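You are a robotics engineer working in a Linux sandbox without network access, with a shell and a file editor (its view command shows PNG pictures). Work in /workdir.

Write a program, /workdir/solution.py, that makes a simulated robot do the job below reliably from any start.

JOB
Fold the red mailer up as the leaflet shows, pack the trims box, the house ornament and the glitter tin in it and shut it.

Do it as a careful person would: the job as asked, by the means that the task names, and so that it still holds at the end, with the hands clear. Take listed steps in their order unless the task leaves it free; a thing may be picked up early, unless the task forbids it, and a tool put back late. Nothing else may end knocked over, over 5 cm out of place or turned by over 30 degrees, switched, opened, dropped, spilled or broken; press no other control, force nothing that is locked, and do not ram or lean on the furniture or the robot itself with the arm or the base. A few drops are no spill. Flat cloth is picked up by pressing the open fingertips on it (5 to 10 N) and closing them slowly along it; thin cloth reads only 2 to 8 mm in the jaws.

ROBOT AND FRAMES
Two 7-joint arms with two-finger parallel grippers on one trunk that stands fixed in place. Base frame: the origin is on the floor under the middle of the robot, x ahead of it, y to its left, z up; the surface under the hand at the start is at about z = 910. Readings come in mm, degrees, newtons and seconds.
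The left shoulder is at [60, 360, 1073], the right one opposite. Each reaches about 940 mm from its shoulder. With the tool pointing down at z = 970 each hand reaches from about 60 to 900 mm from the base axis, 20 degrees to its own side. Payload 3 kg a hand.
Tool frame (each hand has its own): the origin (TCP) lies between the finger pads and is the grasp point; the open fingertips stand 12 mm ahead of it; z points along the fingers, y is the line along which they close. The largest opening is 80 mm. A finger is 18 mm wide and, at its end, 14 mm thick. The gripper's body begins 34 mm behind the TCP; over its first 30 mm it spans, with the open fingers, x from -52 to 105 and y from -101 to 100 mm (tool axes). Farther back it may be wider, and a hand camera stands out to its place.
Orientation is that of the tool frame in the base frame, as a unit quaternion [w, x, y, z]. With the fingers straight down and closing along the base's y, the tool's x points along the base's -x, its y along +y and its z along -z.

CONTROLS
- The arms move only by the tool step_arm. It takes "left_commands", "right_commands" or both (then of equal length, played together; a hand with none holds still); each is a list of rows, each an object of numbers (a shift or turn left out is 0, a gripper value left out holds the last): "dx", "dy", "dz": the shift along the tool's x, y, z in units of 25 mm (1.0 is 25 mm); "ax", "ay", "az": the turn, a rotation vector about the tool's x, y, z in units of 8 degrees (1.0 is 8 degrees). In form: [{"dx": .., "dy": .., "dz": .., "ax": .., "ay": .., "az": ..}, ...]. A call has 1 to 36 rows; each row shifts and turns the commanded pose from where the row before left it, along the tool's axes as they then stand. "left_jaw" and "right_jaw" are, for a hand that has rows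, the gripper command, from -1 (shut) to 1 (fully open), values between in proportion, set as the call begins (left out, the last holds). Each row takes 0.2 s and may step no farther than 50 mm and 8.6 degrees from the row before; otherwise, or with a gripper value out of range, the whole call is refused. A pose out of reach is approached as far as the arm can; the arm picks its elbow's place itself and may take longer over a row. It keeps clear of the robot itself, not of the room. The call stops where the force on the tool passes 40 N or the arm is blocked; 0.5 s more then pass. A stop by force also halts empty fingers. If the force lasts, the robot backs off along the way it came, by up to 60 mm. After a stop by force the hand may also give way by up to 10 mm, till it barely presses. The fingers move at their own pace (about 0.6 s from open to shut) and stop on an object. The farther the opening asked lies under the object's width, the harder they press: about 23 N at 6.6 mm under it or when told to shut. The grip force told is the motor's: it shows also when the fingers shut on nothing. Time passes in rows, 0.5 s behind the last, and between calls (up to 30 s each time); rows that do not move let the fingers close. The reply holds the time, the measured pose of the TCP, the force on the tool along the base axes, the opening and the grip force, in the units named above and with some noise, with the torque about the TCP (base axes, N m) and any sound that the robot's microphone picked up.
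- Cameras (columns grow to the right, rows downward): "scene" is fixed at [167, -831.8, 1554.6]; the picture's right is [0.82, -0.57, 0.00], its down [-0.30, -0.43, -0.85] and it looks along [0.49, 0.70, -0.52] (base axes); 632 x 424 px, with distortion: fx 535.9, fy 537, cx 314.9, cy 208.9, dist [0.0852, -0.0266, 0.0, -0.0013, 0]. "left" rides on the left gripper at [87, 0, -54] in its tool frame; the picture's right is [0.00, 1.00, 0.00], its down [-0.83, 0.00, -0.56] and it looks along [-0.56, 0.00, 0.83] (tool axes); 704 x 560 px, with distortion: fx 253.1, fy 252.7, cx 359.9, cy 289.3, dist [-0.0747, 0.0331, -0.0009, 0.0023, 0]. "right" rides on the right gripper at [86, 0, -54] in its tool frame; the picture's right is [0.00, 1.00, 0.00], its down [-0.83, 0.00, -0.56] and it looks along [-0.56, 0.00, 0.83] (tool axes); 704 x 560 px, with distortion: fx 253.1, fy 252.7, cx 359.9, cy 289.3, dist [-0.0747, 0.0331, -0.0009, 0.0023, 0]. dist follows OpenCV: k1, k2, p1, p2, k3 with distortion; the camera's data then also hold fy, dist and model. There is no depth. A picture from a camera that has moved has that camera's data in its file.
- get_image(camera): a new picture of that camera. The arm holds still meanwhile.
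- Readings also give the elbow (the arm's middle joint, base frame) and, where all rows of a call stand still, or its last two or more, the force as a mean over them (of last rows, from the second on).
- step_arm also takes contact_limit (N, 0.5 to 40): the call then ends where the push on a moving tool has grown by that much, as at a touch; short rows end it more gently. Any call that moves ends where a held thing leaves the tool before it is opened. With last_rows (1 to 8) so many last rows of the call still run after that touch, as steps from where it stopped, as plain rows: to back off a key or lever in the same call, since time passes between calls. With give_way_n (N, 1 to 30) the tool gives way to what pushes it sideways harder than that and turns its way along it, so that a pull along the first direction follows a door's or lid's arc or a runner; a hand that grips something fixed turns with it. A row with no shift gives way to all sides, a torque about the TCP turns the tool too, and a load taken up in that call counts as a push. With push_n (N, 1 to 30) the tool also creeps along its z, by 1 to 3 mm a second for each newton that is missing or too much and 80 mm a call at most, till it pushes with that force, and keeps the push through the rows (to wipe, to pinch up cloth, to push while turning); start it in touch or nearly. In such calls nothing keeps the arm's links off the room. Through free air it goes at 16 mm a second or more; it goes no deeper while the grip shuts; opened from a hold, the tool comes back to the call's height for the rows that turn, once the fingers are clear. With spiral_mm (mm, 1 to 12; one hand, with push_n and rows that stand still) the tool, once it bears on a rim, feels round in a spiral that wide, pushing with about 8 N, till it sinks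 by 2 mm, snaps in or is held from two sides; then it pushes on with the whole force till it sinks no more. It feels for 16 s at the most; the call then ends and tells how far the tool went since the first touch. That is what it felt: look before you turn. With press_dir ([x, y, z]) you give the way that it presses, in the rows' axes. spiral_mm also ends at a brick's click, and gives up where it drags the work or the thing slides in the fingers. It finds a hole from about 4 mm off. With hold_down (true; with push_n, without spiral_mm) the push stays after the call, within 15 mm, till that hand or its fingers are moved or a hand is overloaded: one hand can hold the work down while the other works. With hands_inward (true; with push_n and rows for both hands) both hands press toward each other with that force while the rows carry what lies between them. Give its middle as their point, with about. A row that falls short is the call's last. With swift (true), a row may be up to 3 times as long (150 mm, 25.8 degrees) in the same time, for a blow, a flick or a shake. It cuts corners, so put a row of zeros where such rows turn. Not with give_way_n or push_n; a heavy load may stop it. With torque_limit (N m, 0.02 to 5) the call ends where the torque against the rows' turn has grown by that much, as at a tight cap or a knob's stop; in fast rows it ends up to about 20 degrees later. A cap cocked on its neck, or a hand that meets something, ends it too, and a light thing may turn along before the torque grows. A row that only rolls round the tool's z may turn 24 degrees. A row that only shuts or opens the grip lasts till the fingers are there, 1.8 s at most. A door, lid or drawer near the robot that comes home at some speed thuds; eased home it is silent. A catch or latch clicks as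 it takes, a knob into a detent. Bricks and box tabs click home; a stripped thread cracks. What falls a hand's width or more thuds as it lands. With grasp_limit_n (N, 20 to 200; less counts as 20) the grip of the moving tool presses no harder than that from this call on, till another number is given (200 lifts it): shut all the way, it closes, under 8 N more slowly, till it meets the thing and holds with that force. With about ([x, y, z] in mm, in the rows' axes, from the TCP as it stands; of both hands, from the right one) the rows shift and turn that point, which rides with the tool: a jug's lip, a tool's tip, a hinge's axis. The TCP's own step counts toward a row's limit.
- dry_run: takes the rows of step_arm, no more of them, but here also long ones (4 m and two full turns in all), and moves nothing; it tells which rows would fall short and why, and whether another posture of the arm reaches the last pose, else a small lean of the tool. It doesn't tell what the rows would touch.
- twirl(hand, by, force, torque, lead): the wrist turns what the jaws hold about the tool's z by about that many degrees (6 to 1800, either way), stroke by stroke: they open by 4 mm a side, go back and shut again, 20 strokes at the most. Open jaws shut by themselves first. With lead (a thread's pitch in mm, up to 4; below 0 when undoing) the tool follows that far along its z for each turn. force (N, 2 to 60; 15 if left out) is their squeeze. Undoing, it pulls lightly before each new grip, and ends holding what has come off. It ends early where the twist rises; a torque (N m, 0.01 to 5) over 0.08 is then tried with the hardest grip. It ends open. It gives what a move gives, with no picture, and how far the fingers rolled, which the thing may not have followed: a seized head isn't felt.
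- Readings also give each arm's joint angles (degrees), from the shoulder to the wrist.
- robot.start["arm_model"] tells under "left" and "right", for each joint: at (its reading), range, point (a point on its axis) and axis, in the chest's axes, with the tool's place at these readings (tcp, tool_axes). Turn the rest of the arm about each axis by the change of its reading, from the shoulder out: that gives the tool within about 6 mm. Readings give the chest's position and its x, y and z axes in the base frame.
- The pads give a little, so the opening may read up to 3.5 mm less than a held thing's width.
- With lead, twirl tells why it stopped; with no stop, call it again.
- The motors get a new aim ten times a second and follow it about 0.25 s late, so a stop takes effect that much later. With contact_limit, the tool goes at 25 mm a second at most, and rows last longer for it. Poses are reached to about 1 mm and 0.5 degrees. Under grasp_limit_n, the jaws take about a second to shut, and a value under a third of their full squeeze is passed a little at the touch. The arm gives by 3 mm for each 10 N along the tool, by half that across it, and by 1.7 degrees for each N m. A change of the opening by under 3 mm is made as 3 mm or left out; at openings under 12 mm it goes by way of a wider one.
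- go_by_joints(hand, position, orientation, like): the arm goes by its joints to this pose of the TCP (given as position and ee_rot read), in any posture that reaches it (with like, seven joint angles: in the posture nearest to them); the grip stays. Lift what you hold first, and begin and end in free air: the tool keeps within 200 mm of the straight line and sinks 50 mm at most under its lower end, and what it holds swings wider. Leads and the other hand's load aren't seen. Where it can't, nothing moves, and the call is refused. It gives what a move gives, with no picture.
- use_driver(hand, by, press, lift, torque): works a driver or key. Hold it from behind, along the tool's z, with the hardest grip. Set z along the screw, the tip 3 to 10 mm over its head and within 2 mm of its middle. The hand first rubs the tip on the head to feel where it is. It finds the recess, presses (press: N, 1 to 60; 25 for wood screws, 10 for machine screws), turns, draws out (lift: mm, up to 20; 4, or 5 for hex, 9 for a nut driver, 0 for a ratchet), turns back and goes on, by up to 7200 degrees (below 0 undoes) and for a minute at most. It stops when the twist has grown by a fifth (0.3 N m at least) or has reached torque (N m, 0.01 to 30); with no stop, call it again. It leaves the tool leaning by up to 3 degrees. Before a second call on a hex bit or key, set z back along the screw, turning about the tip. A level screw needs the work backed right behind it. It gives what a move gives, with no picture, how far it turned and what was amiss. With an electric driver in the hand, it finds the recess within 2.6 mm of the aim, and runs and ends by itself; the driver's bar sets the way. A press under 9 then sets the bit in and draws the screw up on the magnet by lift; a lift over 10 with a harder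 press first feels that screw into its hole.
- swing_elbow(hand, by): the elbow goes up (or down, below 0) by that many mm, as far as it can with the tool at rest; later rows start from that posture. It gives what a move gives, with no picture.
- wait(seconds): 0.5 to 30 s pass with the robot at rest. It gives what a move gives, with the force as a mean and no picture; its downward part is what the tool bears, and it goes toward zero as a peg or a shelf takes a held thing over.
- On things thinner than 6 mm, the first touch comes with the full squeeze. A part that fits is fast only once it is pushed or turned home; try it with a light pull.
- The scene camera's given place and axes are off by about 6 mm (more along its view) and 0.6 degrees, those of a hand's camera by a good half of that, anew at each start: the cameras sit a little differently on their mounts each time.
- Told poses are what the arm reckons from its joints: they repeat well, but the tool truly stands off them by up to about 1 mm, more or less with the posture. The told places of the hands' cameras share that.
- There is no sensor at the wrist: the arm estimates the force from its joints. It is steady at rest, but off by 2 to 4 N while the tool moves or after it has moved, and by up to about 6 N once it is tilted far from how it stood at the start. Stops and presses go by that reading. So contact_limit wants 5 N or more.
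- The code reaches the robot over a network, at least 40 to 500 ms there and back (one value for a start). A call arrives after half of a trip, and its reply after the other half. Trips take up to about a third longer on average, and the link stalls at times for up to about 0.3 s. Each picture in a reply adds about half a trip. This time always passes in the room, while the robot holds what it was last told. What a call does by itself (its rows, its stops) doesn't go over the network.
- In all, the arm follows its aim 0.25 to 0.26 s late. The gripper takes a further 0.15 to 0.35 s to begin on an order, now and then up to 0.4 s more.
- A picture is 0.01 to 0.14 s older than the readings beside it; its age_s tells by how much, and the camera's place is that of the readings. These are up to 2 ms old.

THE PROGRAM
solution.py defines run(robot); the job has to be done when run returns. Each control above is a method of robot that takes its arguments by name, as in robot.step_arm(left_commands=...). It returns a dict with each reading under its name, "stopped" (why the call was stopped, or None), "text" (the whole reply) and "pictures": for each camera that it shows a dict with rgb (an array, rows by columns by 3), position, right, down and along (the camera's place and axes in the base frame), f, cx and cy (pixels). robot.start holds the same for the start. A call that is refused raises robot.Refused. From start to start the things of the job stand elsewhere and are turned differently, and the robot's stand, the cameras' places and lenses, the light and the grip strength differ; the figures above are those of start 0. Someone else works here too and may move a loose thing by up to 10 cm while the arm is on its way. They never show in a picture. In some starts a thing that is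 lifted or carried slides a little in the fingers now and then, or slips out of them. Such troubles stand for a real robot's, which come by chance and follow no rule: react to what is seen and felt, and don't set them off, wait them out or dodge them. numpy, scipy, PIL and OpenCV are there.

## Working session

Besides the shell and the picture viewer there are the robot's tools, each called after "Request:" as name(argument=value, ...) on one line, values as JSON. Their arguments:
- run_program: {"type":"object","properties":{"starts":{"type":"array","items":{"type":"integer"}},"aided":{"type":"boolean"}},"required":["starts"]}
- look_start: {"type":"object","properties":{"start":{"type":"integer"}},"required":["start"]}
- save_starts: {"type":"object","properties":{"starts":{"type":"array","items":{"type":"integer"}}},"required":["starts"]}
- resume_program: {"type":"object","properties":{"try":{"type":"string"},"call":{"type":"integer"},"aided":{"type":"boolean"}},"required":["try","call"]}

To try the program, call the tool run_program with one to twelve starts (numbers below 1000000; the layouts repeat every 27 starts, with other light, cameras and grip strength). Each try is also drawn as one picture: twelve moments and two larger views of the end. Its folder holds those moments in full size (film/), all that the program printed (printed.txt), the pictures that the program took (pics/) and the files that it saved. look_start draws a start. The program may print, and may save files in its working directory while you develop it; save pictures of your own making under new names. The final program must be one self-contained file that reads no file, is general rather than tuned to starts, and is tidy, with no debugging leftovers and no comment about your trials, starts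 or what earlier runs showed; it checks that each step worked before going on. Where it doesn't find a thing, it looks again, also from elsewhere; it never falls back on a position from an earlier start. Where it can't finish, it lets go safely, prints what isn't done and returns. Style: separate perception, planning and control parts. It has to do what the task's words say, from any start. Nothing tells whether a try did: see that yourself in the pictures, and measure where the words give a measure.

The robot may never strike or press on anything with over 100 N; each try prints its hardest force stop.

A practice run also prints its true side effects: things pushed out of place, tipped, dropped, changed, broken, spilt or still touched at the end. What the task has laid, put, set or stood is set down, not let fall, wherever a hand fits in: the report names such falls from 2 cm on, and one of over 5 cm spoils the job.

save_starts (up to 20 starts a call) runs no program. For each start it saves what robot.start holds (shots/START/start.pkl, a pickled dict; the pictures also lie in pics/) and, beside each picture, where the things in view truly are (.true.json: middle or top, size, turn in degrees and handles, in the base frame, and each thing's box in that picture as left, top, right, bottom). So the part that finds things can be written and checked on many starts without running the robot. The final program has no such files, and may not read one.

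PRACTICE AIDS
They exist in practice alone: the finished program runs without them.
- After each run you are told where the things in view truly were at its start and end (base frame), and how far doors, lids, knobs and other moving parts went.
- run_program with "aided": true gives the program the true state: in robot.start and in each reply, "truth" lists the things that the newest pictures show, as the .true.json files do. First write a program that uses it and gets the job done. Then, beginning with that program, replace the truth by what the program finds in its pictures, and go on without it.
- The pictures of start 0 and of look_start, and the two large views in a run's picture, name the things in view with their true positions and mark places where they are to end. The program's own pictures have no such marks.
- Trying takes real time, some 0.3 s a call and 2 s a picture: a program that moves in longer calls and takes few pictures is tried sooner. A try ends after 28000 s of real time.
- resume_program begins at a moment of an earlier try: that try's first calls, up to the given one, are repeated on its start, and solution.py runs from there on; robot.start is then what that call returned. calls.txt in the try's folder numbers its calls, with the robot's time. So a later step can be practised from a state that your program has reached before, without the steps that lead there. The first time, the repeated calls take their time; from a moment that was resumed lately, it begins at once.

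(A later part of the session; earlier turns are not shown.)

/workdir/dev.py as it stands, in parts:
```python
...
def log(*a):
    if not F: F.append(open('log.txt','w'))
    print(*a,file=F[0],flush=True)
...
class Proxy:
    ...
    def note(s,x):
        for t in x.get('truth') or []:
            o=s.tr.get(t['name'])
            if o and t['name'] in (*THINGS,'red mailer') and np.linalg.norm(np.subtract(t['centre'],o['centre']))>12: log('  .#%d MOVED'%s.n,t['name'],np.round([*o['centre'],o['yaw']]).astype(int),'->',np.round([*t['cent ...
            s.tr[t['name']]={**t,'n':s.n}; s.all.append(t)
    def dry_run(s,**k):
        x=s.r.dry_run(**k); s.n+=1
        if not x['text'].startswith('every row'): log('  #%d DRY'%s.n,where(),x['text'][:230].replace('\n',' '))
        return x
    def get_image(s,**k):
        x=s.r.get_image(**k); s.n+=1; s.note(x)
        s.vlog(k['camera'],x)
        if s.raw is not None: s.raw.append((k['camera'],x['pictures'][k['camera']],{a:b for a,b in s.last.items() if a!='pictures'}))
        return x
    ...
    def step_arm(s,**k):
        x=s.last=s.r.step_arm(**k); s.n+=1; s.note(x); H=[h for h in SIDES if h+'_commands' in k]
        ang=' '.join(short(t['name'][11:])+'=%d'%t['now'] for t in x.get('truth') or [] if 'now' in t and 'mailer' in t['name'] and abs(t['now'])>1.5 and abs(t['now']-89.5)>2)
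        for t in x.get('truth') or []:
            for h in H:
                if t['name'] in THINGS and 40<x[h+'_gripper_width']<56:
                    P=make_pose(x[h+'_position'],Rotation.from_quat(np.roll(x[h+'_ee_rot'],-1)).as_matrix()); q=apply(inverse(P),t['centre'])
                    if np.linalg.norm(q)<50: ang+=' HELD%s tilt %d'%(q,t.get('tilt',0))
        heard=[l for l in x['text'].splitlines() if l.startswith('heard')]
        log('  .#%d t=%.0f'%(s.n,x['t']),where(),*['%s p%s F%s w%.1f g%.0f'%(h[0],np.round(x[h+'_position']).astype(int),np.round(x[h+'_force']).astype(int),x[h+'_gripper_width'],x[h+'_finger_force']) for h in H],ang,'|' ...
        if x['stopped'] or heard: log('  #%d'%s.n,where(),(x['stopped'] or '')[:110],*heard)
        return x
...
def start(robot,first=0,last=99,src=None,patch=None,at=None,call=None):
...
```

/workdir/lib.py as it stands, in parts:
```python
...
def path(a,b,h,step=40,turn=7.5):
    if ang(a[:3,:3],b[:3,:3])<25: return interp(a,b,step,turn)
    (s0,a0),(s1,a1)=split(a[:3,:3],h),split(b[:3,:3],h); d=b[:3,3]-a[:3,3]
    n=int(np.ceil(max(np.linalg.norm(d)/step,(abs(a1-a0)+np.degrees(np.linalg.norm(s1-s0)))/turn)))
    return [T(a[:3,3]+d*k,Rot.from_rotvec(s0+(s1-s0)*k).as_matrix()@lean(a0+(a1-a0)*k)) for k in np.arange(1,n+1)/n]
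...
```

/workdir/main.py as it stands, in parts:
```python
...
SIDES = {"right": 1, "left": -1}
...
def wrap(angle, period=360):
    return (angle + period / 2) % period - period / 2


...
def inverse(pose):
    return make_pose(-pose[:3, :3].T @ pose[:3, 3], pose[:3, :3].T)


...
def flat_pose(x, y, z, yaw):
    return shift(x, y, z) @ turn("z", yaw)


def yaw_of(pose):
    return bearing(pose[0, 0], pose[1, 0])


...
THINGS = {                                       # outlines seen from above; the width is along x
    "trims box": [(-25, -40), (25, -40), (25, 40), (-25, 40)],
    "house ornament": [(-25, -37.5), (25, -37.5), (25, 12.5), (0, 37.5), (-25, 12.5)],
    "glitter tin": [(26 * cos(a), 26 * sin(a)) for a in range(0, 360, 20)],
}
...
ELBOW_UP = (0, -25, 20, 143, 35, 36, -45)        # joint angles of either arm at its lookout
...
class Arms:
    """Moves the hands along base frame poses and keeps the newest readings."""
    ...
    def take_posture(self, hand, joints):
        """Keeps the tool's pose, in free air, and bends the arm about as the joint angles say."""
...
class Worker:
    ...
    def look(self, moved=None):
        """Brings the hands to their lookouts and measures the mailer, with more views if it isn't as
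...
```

```bash
cd /workdir; grep get_image runs/118_start50/calls.txt | tail -20 | tr '\n' ';'; python3 - <<'E'
import re
s=open('dev.py').read()
s=s.replace("""    def dry_run(s,**k):""","""    def inside(s,x):
        T={t['name']:t for t in x.get('truth') or []}; m=T.get('red mailer'); L=s.__dict__.setdefault('ins',{})
        if not m: return
        if m.get('tilt',0)>2 and L: log('  .#%d mailer tilt'%s.n,m['tilt'])
        if m.get('tilt',0)>2: return
        for name in THINGS:
            if name in T:
                P=inverse(flat_pose(*m['centre'],m['yaw']))@flat_pose(*T[name]['centre'],T[name]['yaw']); q=np.array([P[0,3],P[1,3],wrap(yaw_of(P),180)*(name!='glitter tin')])
                if abs(P[0,3])>90 or abs(P[1,3])>50 or P[2,3]>15: continue
                if name not in L or np.abs(q-L[name]).max()>2: log('  #%d INBOX'%s.n,name,q); L[name]=q
    def dry_run(s,**k):""")
s=s.replace("x=s.last=s.r.step_arm(**k); s.n+=1; s.note(x);","x=s.last=s.r.step_arm(**k); s.n+=1; s.note(x); s.inside(x);")
open('dev.py','w').write(s)
E
```

```text
580 913.5 s get_image;581 913.8 s get_image;586 919.6 s get_image;599 942.0 s get_image;600 942.3 s get_image;605 948.2 s get_image;624 980.8 s get_image;625 981.1 s get_image;630 987.0 s get_image;649 1020.1 s get_image;650 1020.4 s get_image;655 1026.0 s get_image;664 1039.5 s get_image;665 1039.9 s get_image;674 1054.5 s get_image;696 1093.3 s get_image;697 1093.6 s get_image;706 1108.2 s get_image;725 1149.5 s get_image;726 1149.8 s get_image;
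```

```bash
cd /workdir; cat > solution.py <<'E'
import sys; sys.path.insert(0,'/workdir')
import dev
def p(job):
    job.look()
def run(robot): dev.start(robot,first=11,last=13,src='119_start50',call=581,patch=p)
E
```

```text
(no output)
```

Request:
resume_program(try="118_start50", call=581, aided=true)

```text
start 50: the program ran to its end; ended at 1078 s after 103 calls; force stops 0; side effects: none; picture: runs/121_start50/film.png
truly, at the start (base frame, mm): red mailer middle [628.0, 181.0, 911.0], turned -97.0 degrees; trims box middle [765.0, -148.0, 919.0], turned 122.0 degrees; red mailer inside top [632.0, 181.0, 913.0], turned -97.0 degrees; house ornament middle [514.0, -57.0, 919.0], turned -169.0 degrees; glitter tin middle [560.0, -164.0, 919.0], turned 8.0 degrees; red mailer front wall middle [541.0, 193.0, 911.0], turned to 0.0 degrees (shut 90.0, open 0.0); snowy tree middle [618.0, -310.0, 957.0], turned -90.0 degrees; red mailer left front ear middle [557.0, 310.0, 911.0], turned to -0.0 degrees (shut 90.0, open 0.0); snowy tree middle [565.0, -257.0, 957.0], turned -90.0 degrees; blue window gable middle [531.0, -379.0, 975.0], turned -135.0 degrees; red door gable middle [502.0, -350.0, 975.0], turned -135.0 degrees; window wall middle [472.0, -320.0, 949.0], turned -135.0 degrees; red mailer right front ear middle [527.0, 75.0, 911.0], turned to -0.0 degrees (shut 90.0, open 0.0); red mailer left outer wall middle [645.0, 313.0, 911.0], turned to -0.0 degrees (shut 90.0, open 0.0); window wall middle [442.0, -290.0, 949.0], turned -135.0 degrees; red mailer left wall top middle [650.0, 350.0, 911.0], turned to 0.0 degrees (shut 90.0, open 0.0)
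truly, at the end (base frame, mm): red mailer middle [561.0, 101.0, 911.0], turned -90.0 degrees; trims box middle [567.0, 156.0, 922.0], turned 87.0 degrees; red mailer inside top [565.0, 101.0, 913.0], turned -90.0 degrees; house ornament middle [566.0, 48.0, 922.0], turned -88.0 degrees; glitter tin middle [559.0, 101.0, 922.0], turned 149.0 degrees; red mailer left lid wing middle [591.0, 188.0, 1032.0], turned to 90.6 degrees (shut 90.0, open 0.0); red mailer right lid wing middle [591.0, 14.0, 1032.0], turned to 90.7 degrees (shut 90.0, open 0.0); red mailer left wall top middle [561.0, 196.0, 980.0], turned to 89.0 degrees (shut 90.0, open 0.0); red mailer right wall top middle [561.0, 6.0, 980.0], turned to 89.6 degrees (shut 90.0, open 0.0); red mailer tuck flap middle [593.0, 101.0, 1104.0], turned to 49.9 degrees (shut 90.0, open 0.0); red mailer left front ear middle [531.0, 196.0, 944.0], turned to 89.5 degrees (shut 90.0, open 0.0); red mailer left outer wall middle [561.0, 200.0, 946.0], turned to 89.6 degrees (shut 90.0, open 0.0); red mailer right outer wall middle [561.0, 3.0, 946.0], turned to 89.6 degrees (shut 90.0, open 0.0); red mailer left inner wall middle [561.0, 192.0, 946.0], turned to 90.4 degrees (shut 90.0, open 0.0); red mailer right inner wall middle [561.0, 10.0, 946.0], turned to 89.8 degrees (shut 90.0, open 0.0); red mailer lid middle [616.0, 101.0, 1032.0], turned to 0.3 degrees (shut 90.0, open 0.0)
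truly, parts that move: red mailer front wall turns from 90 (shut) to 0 (open) degrees: 0 at the start, 0 to 146.3 on the way, 89.8 at the end; red mailer left front ear turns from 90 (shut) to 0 (open) degrees: -0 at the start, -26 to 128.2 on the way, 89.5 at the end; red mailer right front ear turns from 90 (shut) to 0 (open) degrees: -0 at the start, -26 to 123.8 on the way, 89.5 at the end; red mailer left outer wall turns from 90 (shut) to 0 (open) degrees: -0 at the start, -0 to 90.3 on the way, 89.6 at the end; red mailer left wall top turns from 90 (shut) to 0 (open) degrees: 0 at the start, 0 to 99.1 on the way, 89 at the end; red mailer right wall top turns from 90 (shut) to 0 (open) degrees: 0 at the start, -0.3 to 98.2 on the way, 89.6 at the end; red mailer right outer wall turns from 90 (shut) to 0 (open) degrees: -0 at the start, -1.6 to 90.4 on the way, 89.6 at the end; red mailer right inner wall turns from 90 (shut) to 0 (open) degrees: 0 at the start, 0 to 113.2 on the way, 89.8 at the end
```

```bash
cd /workdir; cat runs/121*/log.txt | cut -c1-170
```

```text
 #583 look 0.89 [562 188 -90] err [-0.5 -0.9 -0.1] f~89 b~87 rbe~89 lbe~89
== 11 fold the lid's wings call 583 t=914
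  #585 INBOX trims box [-55.   5.  -3.]
  #585 INBOX house ornament [53.  5.  2.]
  #585 INBOX glitter tin [ 0. -2.  0.]
  .#585 t=918 hold_front>approach:1658 l p[ 478  428 1095] F[ 0  1 -1] w36.5 g0  | [  8 -24 -16 139  -7  63 -94]
  .#587 t=921 hold_front>approach:1660 l p[ 506  218 1025] F[2 1 0] w36.5 g0  | [ 18 -10   0 138   0  52 -72]
 #588 check hold_front>check_place:1690 0.57 [ 2.  -1.7  1.5]
  .#590 t=923 begin>hold_front:1705 l p[507 218 956] F[2 1 0] w36.5 g0  | [ 18  -4   0 142   0  41 -72]
  .#591 t=925 hold_front>shut_on_card:1697 l p[507 218 956] F[2 1 0] w2.7 g27  | [ 18  -4   0 142   0  41 -72]
  .#593 MOVED red mailer [562 189 912 -90] -> [560 102 912 -90   0] since 591
  .#593 MOVED trims box [568 244 922  87] -> [566 157 922  88   0] since 591
  .#593 MOVED house ornament [567 136 922 -88] -> [566  49 922 -88   0] since 591
  .#593 MOVED glitter tin [561 189 922 149] -> [559 102 922 150   0] since 591
  .#593 t=930 fold_wings>begin:2047 l p[506 130 956] F[1 1 0] w2.7 g26  | [122 -19 -94 134 -27  47 -43]
  .#594 t=932 begin>let_go:1718 l p[506 130 956] F[ 0  0 -1] w29.8 g0  | [122 -19 -94 134 -27  46 -43]
  .#595 t=934 begin>let_go:1719 l p[ 506  129 1016] F[1 1 0] w29.8 g0  | [110 -24 -79 131 -29  57 -41]
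  .#597 t=937 look>retire:1667 r p[ 450  -60 1145] F[ 2  0 -2] w57.0 g0  | [  7 -30  30 146  38  31 -35]
  .#599 t=941 look>retire:1667 l p[ 450  260 1144] F[ 3  2 -2] w29.8 g0  | [ 59 -61 -46 156 -37  44  -6]
  #600 go_by_joints retire>take_posture:1549  [  7 -30  30 146  38  31 -35] [  6 -43   3 156  33  42 -56]
 #602 begin>look 0.91 [560 100 -90] err [-0.1 -1.5  0.2] rbe~89
  .#604 t=948 hold_front>approach:1658 r p[ 475 -140 1095] F[1 1 1] w36.0 g0  | [  2 -16  24 131   7  64 -68]
  .#606 t=950 hold_front>approach:1660 r p[ 506   58 1033] F[ 0 -1  1] w36.0 g0  | [ 12  15  34 108 -10  60 -40]
 #607 check hold_front>check_place:1690 0.68 [-0.7  1.4 -0.2]
  .#609 t=952 fold_wing>hold_front:1705 r p[506  59 963] F[-1  0  0] w36.0 g0  | [ 11  21  34 112 -15  52 -37]
  .#610 t=954 hold_front>shut_on_card:1697 r p[506  59 963] F[0 0 1] w2.7 g28  | [ 11  21  34 112 -15  52 -37]
  .#612 t=957 fold_wing>approach:1658 l p[ 473  340 1095] F[1 1 0] w79.5 g0  | [-10 -24   4 140  22  67 -14]
  .#614 t=960 fold_wing>approach:1660 l p[ 636  279 1032] F[2 1 0] w79.5 g0  | [ -5   8   9 116  21  57  -7]
  .#616 t=969 fold_wings>fold_wing:2335 l p[ 618  201 1035] F[ 1  2 -2] w79.5 g0 llw=169 l=-6 | [ 12   0  12 136  71   3 -54]
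  .#618 t=973 fold_wings>fold_wing:2335 l p[ 564  287 1053] F[3 1 0] w79.5 g0  | [ -2 -13   8 143  34  32 -23]
  .#619 t=975 fold_wing>let_go:1718 r p[506  58 964] F[ 0 -1  1] w29.8 g0  | [ 11  21  34 112 -15  52 -37]
  .#621 t=976 fold_wing>let_go:1719 r p[ 506   58 1073] F[ 1 -1  0] w29.8 g0  | [  9  13  37 104  -9  65 -41]
  .#623 t=981 look>retire:1667 r p[ 451  -62 1144] F[ 0 -1 -3] w29.8 g0  | [  6 -31  30 146  40  31 -37]
  .#625 t=984 look>retire:1667 l p[ 450  260 1144] F[ 3  1 -1] w79.5 g0  | [  8 -43   1 156  31  42 -55]
 #627 fold_wing>look 0.91 [560 100 -90] err [-0.6 -1.1 -0.2]
  .#629 t=988 hold_front>approach:1658 l p[ 476  340 1095] F[2 1 0] w35.7 g0  | [  5 -24  -2 140  -1  64 -86]
  .#631 t=990 hold_front>approach:1660 l p[ 506  142 1033] F[1 1 1] w35.7 g0  | [ 14  -6  12 132   1  54 -65]
 #632 check hold_front>check_place:1690 0.65 [ 1.8 -1.6  1.3]
  .#634 t=993 fold_wing>hold_front:1705 l p[506 142 964] F[2 0 1] w35.7 g0  | [ 14   0  12 136   0  44 -64]
  .#635 t=995 hold_front>shut_on_card:1697 l p[506 142 964] F[2 0 0] w2.7 g26  | [ 14   0  12 136   0  44 -64]
  .#637 t=998 fold_wing>approach:1658 r p[ 475 -141 1095] F[ 0 -2 -2] w80.0 g0  | [ -9 -21  29 136  32  60   4]
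  .#639 t=1000 fold_wing>approach:1660 r p[ 638  -78 1031] F[ 0 -2  2] w80.0 g0  | [ -6  17  30 108  10  51  17]
  .#641 t=1008 fold_wings>fold_wing:2335 r p[ 619   -1 1035] F[0 0 0] w80.0 g0 rlw=169 l=-7 | [ 21  13   7 123 -49   2  69]
  .#643 t=1012 fold_wings>fold_wing:2335 r p[ 565  -87 1053] F[ 1 -1 -2] w80.0 g0  | [ -4  -4  33 135  22  24   7]
  .#644 t=1014 fold_wing>let_go:1718 l p[506 142 964] F[ 2  0 -1] w29.8 g0  | [ 14   0  12 136   0  44 -64]
  .#646 t=1015 fold_wing>let_go:1719 l p[ 506  143 1074] F[1 2 0] w29.8 g0  | [ 14  -9  12 129   2  60 -66]
  .#648 t=1018 look>retire:1667 r p[ 450  -60 1145] F[ 2 -2 -2] w80.0 g0  | [ 11 -29  26 146  36  30 -34]
  .#650 t=1023 look>retire:1667 l p[ 452  261 1145] F[ 2  1 -1] w29.8 g0  | [  8 -43   1 156  32  42 -56]
 #652 fold_wing>look 0.92 [560 100 -90] err [-0.9 -0.9 -0.4]
== 12 fold the tuck flap call 652 t=1023
  .#654 t=1026 crease_tuck>approach:1658 r p[ 474 -141 1095] F[2 0 1] w49.9 g0  | [  5 -23  24 141   4  48 -64]
  .#656 t=1030 crease_tuck>approach:1660 r p[ 608   98 1177] F[ 2  1 -2] w49.9 g0  | [ 17  26  34  74 -26  75 -38]
  .#658 t=1036 hold_left_wall>approach:1658 l p[ 477  341 1095] F[ 3  2 -1] w69.8 g0  | [  0  -3 -26 136  65 102  42]
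  .#660 t=1038 hold_left_wall>approach:1660 l p[ 561  207 1012] F[ 3  2 -2] w69.8 g0  | [  9  14 -15 129  82  90  37]
 #661 check hold_left_wall>check_place:1690 0.83 [ 0.7 -2.3  0.1]
  .#662 t=1040 hold_down>press:1562 l p[560 207 994] F[3 2 0] w69.8 g0  | [  9  15 -15 129  83  90  35]
  .#663 t=1041 hold_down>press:1566 l p[561 206 991] F[ 3  2 10] w69.8 g0  | [  8  16 -15 129  83  90  35]
  .#664 t=1043 hold_down>press:1566 l p[561 206 991] F[ 3  2 18] w69.8 g0  | [  8  16 -14 129  83  91  35]
  .#665 t=1044 hold_down>press:1568 l p[562 207 991] F[ 3  2 17] w69.8 g0  | [  8  16 -14 129  83  91  35]
  .#666 t=1046 fold_tuck>crease_tuck:2363 r p[ 620  100 1127] F[ 0 -1  0] w49.9 g0  | [ 15  29  36  78 -28  70 -36]
  .#667 t=1048 fold_tuck>crease_tuck:2364 r p[ 607  100 1124] F[ 0  0 -1] w2.9 g27 tf=13 | [ 14  27  36  81 -28  69 -35]
  .#668 t=1050 crease_tuck>shut_on_card:1697 r p[ 607  100 1124] F[ 0  0 -1] w2.9 g27 tf=13 | [ 14  27  36  81 -28  69 -35]
  .#670 t=1054 fold_tuck>crease_tuck:2366 r p[ 592  100 1082] F[ 0 -2  4] w2.7 g27 tf=98 l=-5 bw=86 | [  33   20   20  114 -122   67   47]
  .#672 t=1057 fold_tuck>crease_tuck:2368 r p[ 582  101 1109] F[ 0  1 -1] w2.7 g27 tf=52 | [ 24  13  25 108 -72  43   6]
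  .#673 t=1059 crease_tuck>let_go:1718 r p[ 582  100 1110] F[ 1 -1  0] w29.8 g0 tf=49 | [ 24  13  25 108 -72  43   6]
  .#674 t=1060 crease_tuck>let_go:1719 r p[ 546  100 1136] F[ 1 -3  1] w29.8 g0 tf=49 | [ 24   7  26 112 -68  44   4]
  .#675 t=1062 leave_left_wall>ease_off:1575 l p[ 560  207 1001] F[ 4  2 -2] w69.8 g0 tf=49 | [  8  15 -14 129  83  90  36]
  .#677 t=1063 crease_tuck>leave_left_wall:2355 l p[ 561  276 1031] F[ 4  2 -2] w69.8 g0 tf=49 | [  3  13 -18 127  76  97  38]
  .#679 t=1068 look>retire:1667 r p[ 450  -59 1145] F[ 1  1 -1] w29.8 g0 tf=49 | [ 52 -28 -15 148  -5  24  -4]
  #680 go_by_joints retire>take_posture:1549  [  8 -30  29 146  38  30 -34] [  3  13 -18 127  76  97  38]
  .#682 t=1078 look>retire:1667 l p[ 452  260 1146] F[ 3  1 -1] w69.8 g0 tf=49 | [  7 -43   2 156  32  43 -56]
 #684 crease_tuck>look 0.92 [561 100 -90] err [-0.5 -1.1 -0.2] t=49+1
== END call 684 t=1078
```

```bash
cd /workdir; sed -n '586,600p' runs/118_start50/calls.txt | tr '\n' ';'; cat > solution.py <<'E'
def run(robot):
    r=robot.start
    print({k:v for k,v in r.items() if k.startswith('left') })
    r=robot.get_image(camera='right')
    for t in r['truth']:
        if t['name'] in ('red mailer','trims box','house ornament','glitter tin'): print(t['name'],t['centre'],t['yaw'],t.get('tilt'))
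E
```

```text
586 919.6 s get_image;587 920.1 s dry_run;588 921.8 s step_arm;589 923.7 s step_arm;590 923.9 s dry_run;591 928.7 s step_arm;592 930.4 s step_arm;593 932.0 s step_arm;594 932.2 s dry_run;595 934.7 s step_arm;596 934.9 s dry_run;597 939.2 s step_arm;598 941.8 s go_by_joints;599 942.0 s get_image;600 942.3 s get_image;
```

Request:
resume_program(try="118_start50", call=591, aided=true)

```text
start 50: the program ran to its end; ended at 929 s after 1 calls; force stops 0; side effects: mailer front is still touched; picture: runs/122_start50/film.png
truly, at the start (base frame, mm): red mailer middle [628.0, 181.0, 911.0], turned -97.0 degrees; trims box middle [765.0, -148.0, 919.0], turned 122.0 degrees; red mailer inside top [632.0, 181.0, 913.0], turned -97.0 degrees; house ornament middle [514.0, -57.0, 919.0], turned -169.0 degrees; glitter tin middle [560.0, -164.0, 919.0], turned 8.0 degrees; red mailer front wall middle [541.0, 193.0, 911.0], turned to 0.0 degrees (shut 90.0, open 0.0); snowy tree middle [618.0, -310.0, 957.0], turned -90.0 degrees; red mailer left front ear middle [557.0, 310.0, 911.0], turned to -0.0 degrees (shut 90.0, open 0.0); snowy tree middle [565.0, -257.0, 957.0], turned -90.0 degrees; blue window gable middle [531.0, -379.0, 975.0], turned -135.0 degrees; red door gable middle [502.0, -350.0, 975.0], turned -135.0 degrees; window wall middle [472.0, -320.0, 949.0], turned -135.0 degrees; red mailer right front ear middle [527.0, 75.0, 911.0], turned to -0.0 degrees (shut 90.0, open 0.0); red mailer left outer wall middle [645.0, 313.0, 911.0], turned to -0.0 degrees (shut 90.0, open 0.0); window wall middle [442.0, -290.0, 949.0], turned -135.0 degrees; red mailer left wall top middle [650.0, 350.0, 911.0], turned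 to 0.0 degrees (shut 90.0, open 0.0)
truly, at the end (base frame, mm): red mailer middle [560.0, 101.0, 912.0], turned -90.0 degrees; trims box middle [565.0, 156.0, 922.0], turned 87.0 degrees; red mailer inside top [564.0, 101.0, 913.0], turned -90.0 degrees; house ornament middle [564.0, 48.0, 922.0], turned -88.0 degrees; glitter tin middle [558.0, 101.0, 922.0], turned 149.0 degrees; red mailer front wall middle [505.0, 101.0, 946.0], turned to 89.6 degrees (shut 90.0, open 0.0); red mailer left front ear middle [530.0, 197.0, 945.0], turned to 89.5 degrees (shut 90.0, open 0.0); red mailer left outer wall middle [560.0, 200.0, 946.0], turned to 89.6 degrees (shut 90.0, open 0.0); red mailer left wall top middle [560.0, 197.0, 980.0], turned to 88.9 degrees (shut 90.0, open 0.0); red mailer back wall middle [614.0, 101.0, 946.0], turned to 89.3 degrees (shut 90.0, open 0.0); red mailer right front ear middle [529.0, 6.0, 945.0], turned to 89.5 degrees (shut 90.0, open 0.0); red mailer right inner wall middle [559.0, 10.0, 946.0], turned to 89.7 degrees (shut 90.0, open 0.0); red mailer lid middle [615.0, 101.0, 1032.0], turned to 0.5 degrees (shut 90.0, open 0.0); red mailer right wall top middle [560.0, 6.0, 980.0], turned to 89.7 degrees (shut 90.0, open 0.0); red mailer right outer wall middle [559.0, 3.0, 946.0], turned to 89.6 degrees (shut 90.0, open 0.0); red mailer left lid wing middle [615.0, 213.0, 1032.0], turned to -0.1 degrees (shut 90.0, open 0.0)
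truly, parts that move: red mailer front wall turns from 90 (shut) to 0 (open) degrees: 0 at the start, 0 to 89.6 on the way, 89.6 at the end; red mailer left front ear turns from 90 (shut) to 0 (open) degrees: -0 at the start, -0 to 89.5 on the way, 89.5 at the end; red mailer right front ear turns from 90 (shut) to 0 (open) degrees: -0 at the start, -0 to 89.5 on the way, 89.5 at the end; red mailer left outer wall turns from 90 (shut) to 0 (open) degrees: -0 at the start, -0 to 89.6 on the way, 89.6 at the end; red mailer left wall top turns from 90 (shut) to 0 (open) degrees: 0 at the start, 0 to 88.9 on the way, 88.9 at the end; red mailer left lid wing turns from 90 (shut) to 0 (open) degrees: -0.1 at the start, -0.1 to -0.1 on the way, -0.1 at the end; red mailer right lid wing turns from 90 (shut) to 0 (open) degrees: -0.8 at the start, -0.8 to -0.8 on the way, -0.8 at the end; red mailer right wall top turns from 90 (shut) to 0 (open) degrees: 89.8 at the start, 89.7 to 89.8 on the way, 89.7 at the end
{'left_position': [505.5, 130.2, 955.0], 'left_ee_rot': [0.002, 0.708, 0.706, 0.003], 'left_force': [1.9, -0.5, 0.7], 'left_wrist_torque': [0.16, 0.33, -0.05], 'left_gripper_width': 2.7, 'left_finger_force': 27.2, 'left_joint angles': [122.4, -19.8, -94.5, 134.5, -27.8, 47.0, -43.0], 'left_elbow': [190.1, 410.8, 1368.0], "left joints allow a turn about the tool's z of": [190.0, 0.0]}
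red mailer [560.0, 101.0, 912.0] -90.0 0
trims box [565.0, 156.0, 922.0] 87.0 0
house ornament [564.0, 48.0, 922.0] -88.0 0
glitter tin [558.0, 101.0, 922.0] 149.0 0
```

Request:
resume_program(try="118_start50", call=597, aided=true)

```text
start 50: the program ran to its end; ended at 940 s after 1 calls; force stops 0; side effects: none; picture: runs/123_start50/film.png
truly, at the start (base frame, mm): red mailer middle [628.0, 181.0, 911.0], turned -97.0 degrees; trims box middle [765.0, -148.0, 919.0], turned 122.0 degrees; red mailer inside top [632.0, 181.0, 913.0], turned -97.0 degrees; house ornament middle [514.0, -57.0, 919.0], turned -169.0 degrees; glitter tin middle [560.0, -164.0, 919.0], turned 8.0 degrees; red mailer front wall middle [541.0, 193.0, 911.0], turned to 0.0 degrees (shut 90.0, open 0.0); snowy tree middle [618.0, -310.0, 957.0], turned -90.0 degrees; red mailer left front ear middle [557.0, 310.0, 911.0], turned to -0.0 degrees (shut 90.0, open 0.0); snowy tree middle [565.0, -257.0, 957.0], turned -90.0 degrees; blue window gable middle [531.0, -379.0, 975.0], turned -135.0 degrees; red door gable middle [502.0, -350.0, 975.0], turned -135.0 degrees; window wall middle [472.0, -320.0, 949.0], turned -135.0 degrees; red mailer right front ear middle [527.0, 75.0, 911.0], turned to -0.0 degrees (shut 90.0, open 0.0); red mailer left outer wall middle [645.0, 313.0, 911.0], turned to -0.0 degrees (shut 90.0, open 0.0); window wall middle [442.0, -290.0, 949.0], turned -135.0 degrees; red mailer left wall top middle [650.0, 350.0, 911.0], turned to 0.0 degrees (shut 90.0, open 0.0)
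truly, at the end (base frame, mm): red mailer middle [560.0, 102.0, 911.0], turned -90.0 degrees; trims box middle [565.0, 157.0, 922.0], turned 87.0 degrees; red mailer inside top [564.0, 102.0, 913.0], turned -90.0 degrees; house ornament middle [564.0, 49.0, 922.0], turned -88.0 degrees; glitter tin middle [558.0, 102.0, 922.0], turned 150.0 degrees; red mailer left lid wing middle [614.0, 214.0, 1032.0], turned to -0.1 degrees (shut 90.0, open 0.0); red mailer right lid wing middle [616.0, -10.0, 1032.0], turned to -0.8 degrees (shut 90.0, open 0.0); red mailer left wall top middle [559.0, 197.0, 980.0], turned to 88.9 degrees (shut 90.0, open 0.0); red mailer right wall top middle [560.0, 7.0, 980.0], turned to 89.7 degrees (shut 90.0, open 0.0); red mailer left front ear middle [529.0, 197.0, 944.0], turned to 89.5 degrees (shut 90.0, open 0.0); red mailer right front ear middle [530.0, 7.0, 944.0], turned to 89.5 degrees (shut 90.0, open 0.0); red mailer tuck flap middle [614.0, 102.0, 1115.0], turned to 1.2 degrees (shut 90.0, open 0.0); red mailer left outer wall middle [559.0, 201.0, 946.0], turned to 89.6 degrees (shut 90.0, open 0.0); red mailer left inner wall middle [559.0, 194.0, 946.0], turned to 90.5 degrees (shut 90.0, open 0.0); red mailer right outer wall middle [560.0, 4.0, 946.0], turned to 89.6 degrees (shut 90.0, open 0.0); red mailer right inner wall middle [560.0, 11.0, 946.0], turned to 89.7 degrees (shut 90.0, open 0.0)
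truly, parts that move: red mailer front wall turns from 90 (shut) to 0 (open) degrees: 0 at the start, 0 to 89.6 on the way, 89.6 at the end; red mailer left front ear turns from 90 (shut) to 0 (open) degrees: -0 at the start, -0 to 89.5 on the way, 89.5 at the end; red mailer right front ear turns from 90 (shut) to 0 (open) degrees: -0 at the start, -0 to 89.5 on the way, 89.5 at the end; red mailer left outer wall turns from 90 (shut) to 0 (open) degrees: -0 at the start, -0 to 89.6 on the way, 89.6 at the end; red mailer left wall top turns from 90 (shut) to 0 (open) degrees: 0 at the start, 0 to 88.9 on the way, 88.9 at the end; red mailer left inner wall turns from 90 (shut) to 0 (open) degrees: 90.5 at the start, 90.5 to 90.5 on the way, 90.5 at the end; red mailer back wall turns from 90 (shut) to 0 (open) degrees: 89.3 at the start, 89.3 to 89.3 on the way, 89.3 at the end; red mailer right inner wall turns from 90 (shut) to 0 (open) degrees: 89.7 at the start, 89.7 to 89.7 on the way, 89.7 at the end
{'left_position': [449.7, 259.6, 1144.7], 'left_ee_rot': [0.28, 0.364, 0.881, -0.114], 'left_force': [1.5, 1.9, -0.9], 'left_wrist_torque': [-0.23, 0.37, -0.13], 'left_gripper_width': 29.8, 'left_finger_force': 0.1, 'left_joint angles': [58.4, -61.1, -46.0, 156.0, -36.9, 43.7, -5.6], 'left_elbow': [-19.9, 602.8, 1276.0], "left joints allow a turn about the tool's z of": [220.0, -190.0]}
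red mailer [560.0, 102.0, 911.0] -90.0 0
trims box [565.0, 157.0, 922.0] 87.0 0
house ornament [564.0, 49.0, 922.0] -88.0 0
glitter tin [558.0, 102.0, 922.0] 150.0 0
```

```bash
cd /workdir; cat > solution.py <<'E'
import sys; sys.path.insert(0,'/workdir')
from main import *
def show(r):
    for t in r['truth']:
        if t['name'] in ('red mailer','trims box','house ornament','glitter tin'): print(t['name'],t['centre'],t['yaw'],t.get('tilt'))
def run(robot):
    a=Arms(robot); a.take_posture('left',ELBOW_UP); print(a.reading['text'][:900]); show(a.reading)
    show(robot.get_image(camera='right'))
E
```

```text
(no output)
```

Request:
resume_program(try="118_start50", call=597, aided=true)

```text
start 50: the program ran to its end; ended at 942 s after 2 calls; force stops 0; side effects: none; picture: runs/124_start50/film.png
truly, at the start (base frame, mm): red mailer middle [628.0, 181.0, 911.0], turned -97.0 degrees; trims box middle [765.0, -148.0, 919.0], turned 122.0 degrees; red mailer inside top [632.0, 181.0, 913.0], turned -97.0 degrees; house ornament middle [514.0, -57.0, 919.0], turned -169.0 degrees; glitter tin middle [560.0, -164.0, 919.0], turned 8.0 degrees; red mailer front wall middle [541.0, 193.0, 911.0], turned to 0.0 degrees (shut 90.0, open 0.0); snowy tree middle [618.0, -310.0, 957.0], turned -90.0 degrees; red mailer left front ear middle [557.0, 310.0, 911.0], turned to -0.0 degrees (shut 90.0, open 0.0); snowy tree middle [565.0, -257.0, 957.0], turned -90.0 degrees; blue window gable middle [531.0, -379.0, 975.0], turned -135.0 degrees; red door gable middle [502.0, -350.0, 975.0], turned -135.0 degrees; window wall middle [472.0, -320.0, 949.0], turned -135.0 degrees; red mailer right front ear middle [527.0, 75.0, 911.0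], turned to -0.0 degrees (shut 90.0, open 0.0); red mailer left outer wall middle [645.0, 313.0, 911.0], turned to -0.0 degrees (shut 90.0, open 0.0); window wall middle [442.0, -290.0, 949.0], turned -135.0 degrees; red mailer left wall top middle [650.0, 350.0, 911.0], turned to 0.0 degrees (shut 90.0, open 0.0)
truly, at the end (base frame, mm): red mailer middle [560.0, 102.0, 911.0], turned -90.0 degrees; trims box middle [565.0, 157.0, 922.0], turned 87.0 degrees; red mailer inside top [564.0, 102.0, 913.0], turned -90.0 degrees; house ornament middle [564.0, 49.0, 922.0], turned -88.0 degrees; glitter tin middle [558.0, 102.0, 922.0], turned 150.0 degrees; red mailer left lid wing middle [614.0, 214.0, 1032.0], turned to -0.1 degrees (shut 90.0, open 0.0); red mailer left wall top middle [559.0, 197.0, 980.0], turned to 88.9 degrees (shut 90.0, open 0.0); red mailer right lid wing middle [616.0, -10.0, 1032.0], turned to -0.8 degrees (shut 90.0, open 0.0); red mailer right wall top middle [560.0, 7.0, 980.0], turned to 89.7 degrees (shut 90.0, open 0.0); red mailer left front ear middle [529.0, 197.0, 944.0], turned to 89.5 degrees (shut 90.0, open 0.0); red mailer right front ear middle [530.0, 7.0, 944.0], turned to 89.5 degrees (shut 90.0, open 0.0); red mailer tuck flap middle [614.0, 102.0, 1115.0], turned to 1.2 degrees (shut 90.0, open 0.0); red mailer left outer wall middle [559.0, 201.0, 946.0], turned to 89.6 degrees (shut 90.0, open 0.0); red mailer left inner wall middle [559.0, 194.0, 946.0], turned to 90.5 degrees (shut 90.0, open 0.0); red mailer right outer wall middle [560.0, 4.0, 946.0], turned to 89.6 degrees (shut 90.0, open 0.0); red mailer right inner wall middle [560.0, 11.0, 946.0], turned to 89.7 degrees (shut 90.0, open 0.0)
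truly, parts that move: red mailer front wall turns from 90 (shut) to 0 (open) degrees: 0 at the start, 0 to 0 on the way, 0 at the end; red mailer left front ear turns from 90 (shut) to 0 (open) degrees: -0 at the start, -0 to 89.5 on the way, 89.5 at the end; red mailer right front ear turns from 90 (shut) to 0 (open) degrees: -0 at the start, -0 to 89.5 on the way, 89.5 at the end; red mailer left outer wall turns from 90 (shut) to 0 (open) degrees: -0 at the start, -0 to 89.6 on the way, 89.6 at the end; red mailer left wall top turns from 90 (shut) to 0 (open) degrees: 0 at the start, 0 to 88.9 on the way, 88.9 at the end; red mailer left lid wing turns from 90 (shut) to 0 (open) degrees: -0.1 at the start, -0.1 to -0.1 on the way, -0.1 at the end; red mailer right lid wing turns from 90 (shut) to 0 (open) degrees: -0.8 at the start, -0.8 to -0.8 on the way, -0.8 at the end; red mailer right wall top turns from 90 (shut) to 0 (open) degrees: 89.7 at the start, 89.7 to 89.7 on the way, 89.7 at the end
t: 941.8
left_position: [450.7, 260.0, 1144.6]
left_ee_rot: [0.281, 0.364, 0.881, -0.112]
left_force: [3.1, 0.7, -1.5]
left_wrist_torque: [-0.12, 0.35, -0.13]
left_gripper_width: 29.8
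left_finger_force: 0.0
left_joint angles: [6.7, -43.4, 2.5, 156.4, 32.8, 41.7, -56.0]
left_elbow: [-96.0, 375.0, 1359.0]
right_position: [449.8, -60.4, 1145.4]
right_ee_rot: [0.276, -0.365, 0.882, 0.112]
right_force: [2.1, -0.5, -2.6]
right_wrist_torque: [0.14, -0.12, -0.03]
right_gripper_width: 57.0
right_finger_force: 0.1
right_joint angles: [6.7, -30.5, 29.8, 145.6, 38.1, 31.2, -35.2]
right_elbow: [-43.0, -331.0, 1382.0]
chest position: [0.2, 0.0, 1073.0]
chest axes: [[1.0, 0.0, 0.0], [0.0, 1.0, 0.0001], [0.0, -0.0001, 1.0]]
red mailer [560.0, 102.0, 911.0] -90.0 0
trims box [565.0, 157.0, 922.0] 87.0 0
house ornament [564.0, 49.0, 922.0] -88.0 0
glitter tin [558.0, 102.0, 922.0] 150.0 0
red mailer [560.0, 102.0, 911.0] -90.0 0
trims box [565.0, 157.0, 922.0] 87.0 0
house ornament [564.0, 49.0, 922.0] -88.0 0
glitter tin [558.0, 102.0, 922.0] 150.0 0
```

```bash
cd /workdir; sed -n '630,650p' runs/118_start50/calls.txt | tr '\n' ';'; cat > solution.py <<'E'
import sys; sys.path.insert(0,'/workdir')
from main import *
def show(r):
    for t in r['truth']:
        if t['name'] in ('red mailer','trims box','house ornament','glitter tin'): print(t['name'],t['centre'],t['yaw'],t.get('tilt'))
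def run(robot):
    r=robot.start; print([r[h+k] for h in SIDES for k in ('_position','_force','_gripper_width')]); robot.get_image(camera='scene');robot.get_image(camera='left')
    show(robot.get_image(camera='right'))
E
```

```text
630 987.0 s get_image;631 987.5 s dry_run;632 989.2 s step_arm;633 991.1 s step_arm;634 991.3 s dry_run;635 994.0 s step_arm;636 994.2 s dry_run;637 996.3 s step_arm;638 996.5 s dry_run;639 1004.4 s step_arm;640 1004.6 s dry_run;641 1008.3 s step_arm;642 1010.0 s step_arm;643 1010.2 s dry_run;644 1012.2 s step_arm;645 1012.4 s dry_run;646 1015.3 s step_arm;647 1015.5 s dry_run;648 1019.9 s step_arm;649 1020.1 s get_image;650 1020.4 s get_image;
```

Request:
resume_program(try="118_start50", call=639, aided=true)

```text
start 50: the program ran to its end; ended at 1005 s after 3 calls; force stops 0; side effects: mailer front is still touched; mailer right dust is still touched; picture: runs/125_start50/film.png
truly, at the start (base frame, mm): red mailer middle [628.0, 181.0, 911.0], turned -97.0 degrees; trims box middle [765.0, -148.0, 919.0], turned 122.0 degrees; red mailer inside top [632.0, 181.0, 913.0], turned -97.0 degrees; house ornament middle [514.0, -57.0, 919.0], turned -169.0 degrees; glitter tin middle [560.0, -164.0, 919.0], turned 8.0 degrees; red mailer front wall middle [541.0, 193.0, 911.0], turned to 0.0 degrees (shut 90.0, open 0.0); snowy tree middle [618.0, -310.0, 957.0], turned -90.0 degrees; red mailer left front ear middle [557.0, 310.0, 911.0], turned to -0.0 degrees (shut 90.0, open 0.0); snowy tree middle [565.0, -257.0, 957.0], turned -90.0 degrees; blue window gable middle [531.0, -379.0, 975.0], turned -135.0 degrees; red door gable middle [502.0, -350.0, 975.0], turned -135.0 degrees; window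 wall middle [472.0, -320.0, 949.0], turned -135.0 degrees; red mailer right front ear middle [527.0, 75.0, 911.0], turned to -0.0 degrees (shut 90.0, open 0.0); red mailer left outer wall middle [645.0, 313.0, 911.0], turned to -0.0 degrees (shut 90.0, open 0.0); window wall middle [442.0, -290.0, 949.0], turned -135.0 degrees; red mailer left wall top middle [650.0, 350.0, 911.0], turned to 0.0 degrees (shut 90.0, open 0.0)
truly, at the end (base frame, mm): red mailer middle [561.0, 102.0, 912.0], turned -89.0 degrees; trims box middle [565.0, 157.0, 922.0], turned 88.0 degrees; red mailer inside top [565.0, 102.0, 913.0], turned -89.0 degrees; house ornament middle [566.0, 49.0, 922.0], turned -88.0 degrees; glitter tin middle [559.0, 102.0, 922.0], turned 150.0 degrees; red mailer right lid wing middle [625.0, 41.0, 1031.0], turned to 171.6 degrees (shut 90.0, open 0.0); red mailer front wall middle [507.0, 101.0, 945.0], turned to 89.8 degrees (shut 90.0, open 0.0); red mailer left front ear middle [530.0, 197.0, 944.0], turned to 89.5 degrees (shut 90.0, open 0.0); red mailer left inner wall middle [560.0, 193.0, 946.0], turned to 90.5 degrees (shut 90.0, open 0.0); red mailer left wall top middle [560.0, 197.0, 980.0], turned to 88.9 degrees (shut 90.0, open 0.0); red mailer right wall top middle [562.0, 7.0, 980.0], turned to 89.6 degrees (shut 90.0, open 0.0); red mailer left outer wall middle [560.0, 201.0, 946.0], turned to 89.6 degrees (shut 90.0, open 0.0); red mailer right back ear middle [594.0, 7.0, 945.0], turned to 89.5 degrees (shut 90.0, open 0.0); red mailer lid middle [628.0, 103.0, 1031.0], turned to -7.0 degrees (shut 90.0, open 0.0); red mailer left back ear middle [591.0, 197.0, 945.0], turned to 89.5 degrees (shut 90.0, open 0.0); red mailer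 right outer wall middle [562.0, 3.0, 946.0], turned to 89.6 degrees (shut 90.0, open 0.0)
truly, parts that move: red mailer front wall turns from 90 (shut) to 0 (open) degrees: 0 at the start, 0 to 90.2 on the way, 89.8 at the end; red mailer left front ear turns from 90 (shut) to 0 (open) degrees: -0 at the start, -0 to 89.5 on the way, 89.5 at the end; red mailer right front ear turns from 90 (shut) to 0 (open) degrees: -0 at the start, -0 to 89.5 on the way, 89.5 at the end; red mailer left outer wall turns from 90 (shut) to 0 (open) degrees: -0 at the start, -0 to 89.6 on the way, 89.6 at the end; red mailer left wall top turns from 90 (shut) to 0 (open) degrees: 0 at the start, 0 to 88.9 on the way, 88.9 at the end; red mailer left lid wing turns from 90 (shut) to 0 (open) degrees: -0.1 at the start, -0.1 to 169.7 on the way, 91 at the end; red mailer right lid wing turns from 90 (shut) to 0 (open) degrees: -0.8 at the start, -0.8 to 171.6 on the way, 171.6 at the end; red mailer right wall top turns from 90 (shut) to 0 (open) degrees: 89.7 at the start, 89.6 to 89.7 on the way, 89.6 at the end
[[618.2, 0.3, 1034.4], [-1.6, -1.4, -1.0], 80.0, [506.2, 142.3, 963.3], [3.9, 0.1, 0.9], 2.6]
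red mailer [561.0, 102.0, 912.0] -89.0 0
trims box [565.0, 157.0, 922.0] 88.0 0
house ornament [566.0, 49.0, 922.0] -88.0 0
glitter tin [559.0, 102.0, 922.0] 150.0 0
```

```bash
cd /workdir && cat solution.py | head -60 && wc -l src/*.py && ls runs | tail -10
```

```text
import sys; sys.path.insert(0,'/workdir')
from main import *
def show(r):
    for t in r['truth']:
        if t['name'] in ('red mailer','trims box','house ornament','glitter tin'): print(t['name'],t['centre'],t['yaw'],t.get('tilt'))
def run(robot):
    r=robot.start; print([r[h+k] for h in SIDES for k in ('_position','_force','_gripper_width')]); robot.get_image(camera='scene');robot.get_image(camera='left')
    show(robot.get_image(camera='right'))
   223 src/p1_model.py
   283 src/p2_see.py
   258 src/p3_things.py
   120 src/p3_world.py
   185 src/p4_poses.py
   340 src/p4_room.py
   212 src/p5_control.py
   406 src/p6_job.py
   393 src/p7_fold.py
    11 src/p8_run.py
  2431 total
118_start58
118_start59
119_start50
119_start55
120_start50
121_start50
122_start50
123_start50
124_start50
125_start50
```

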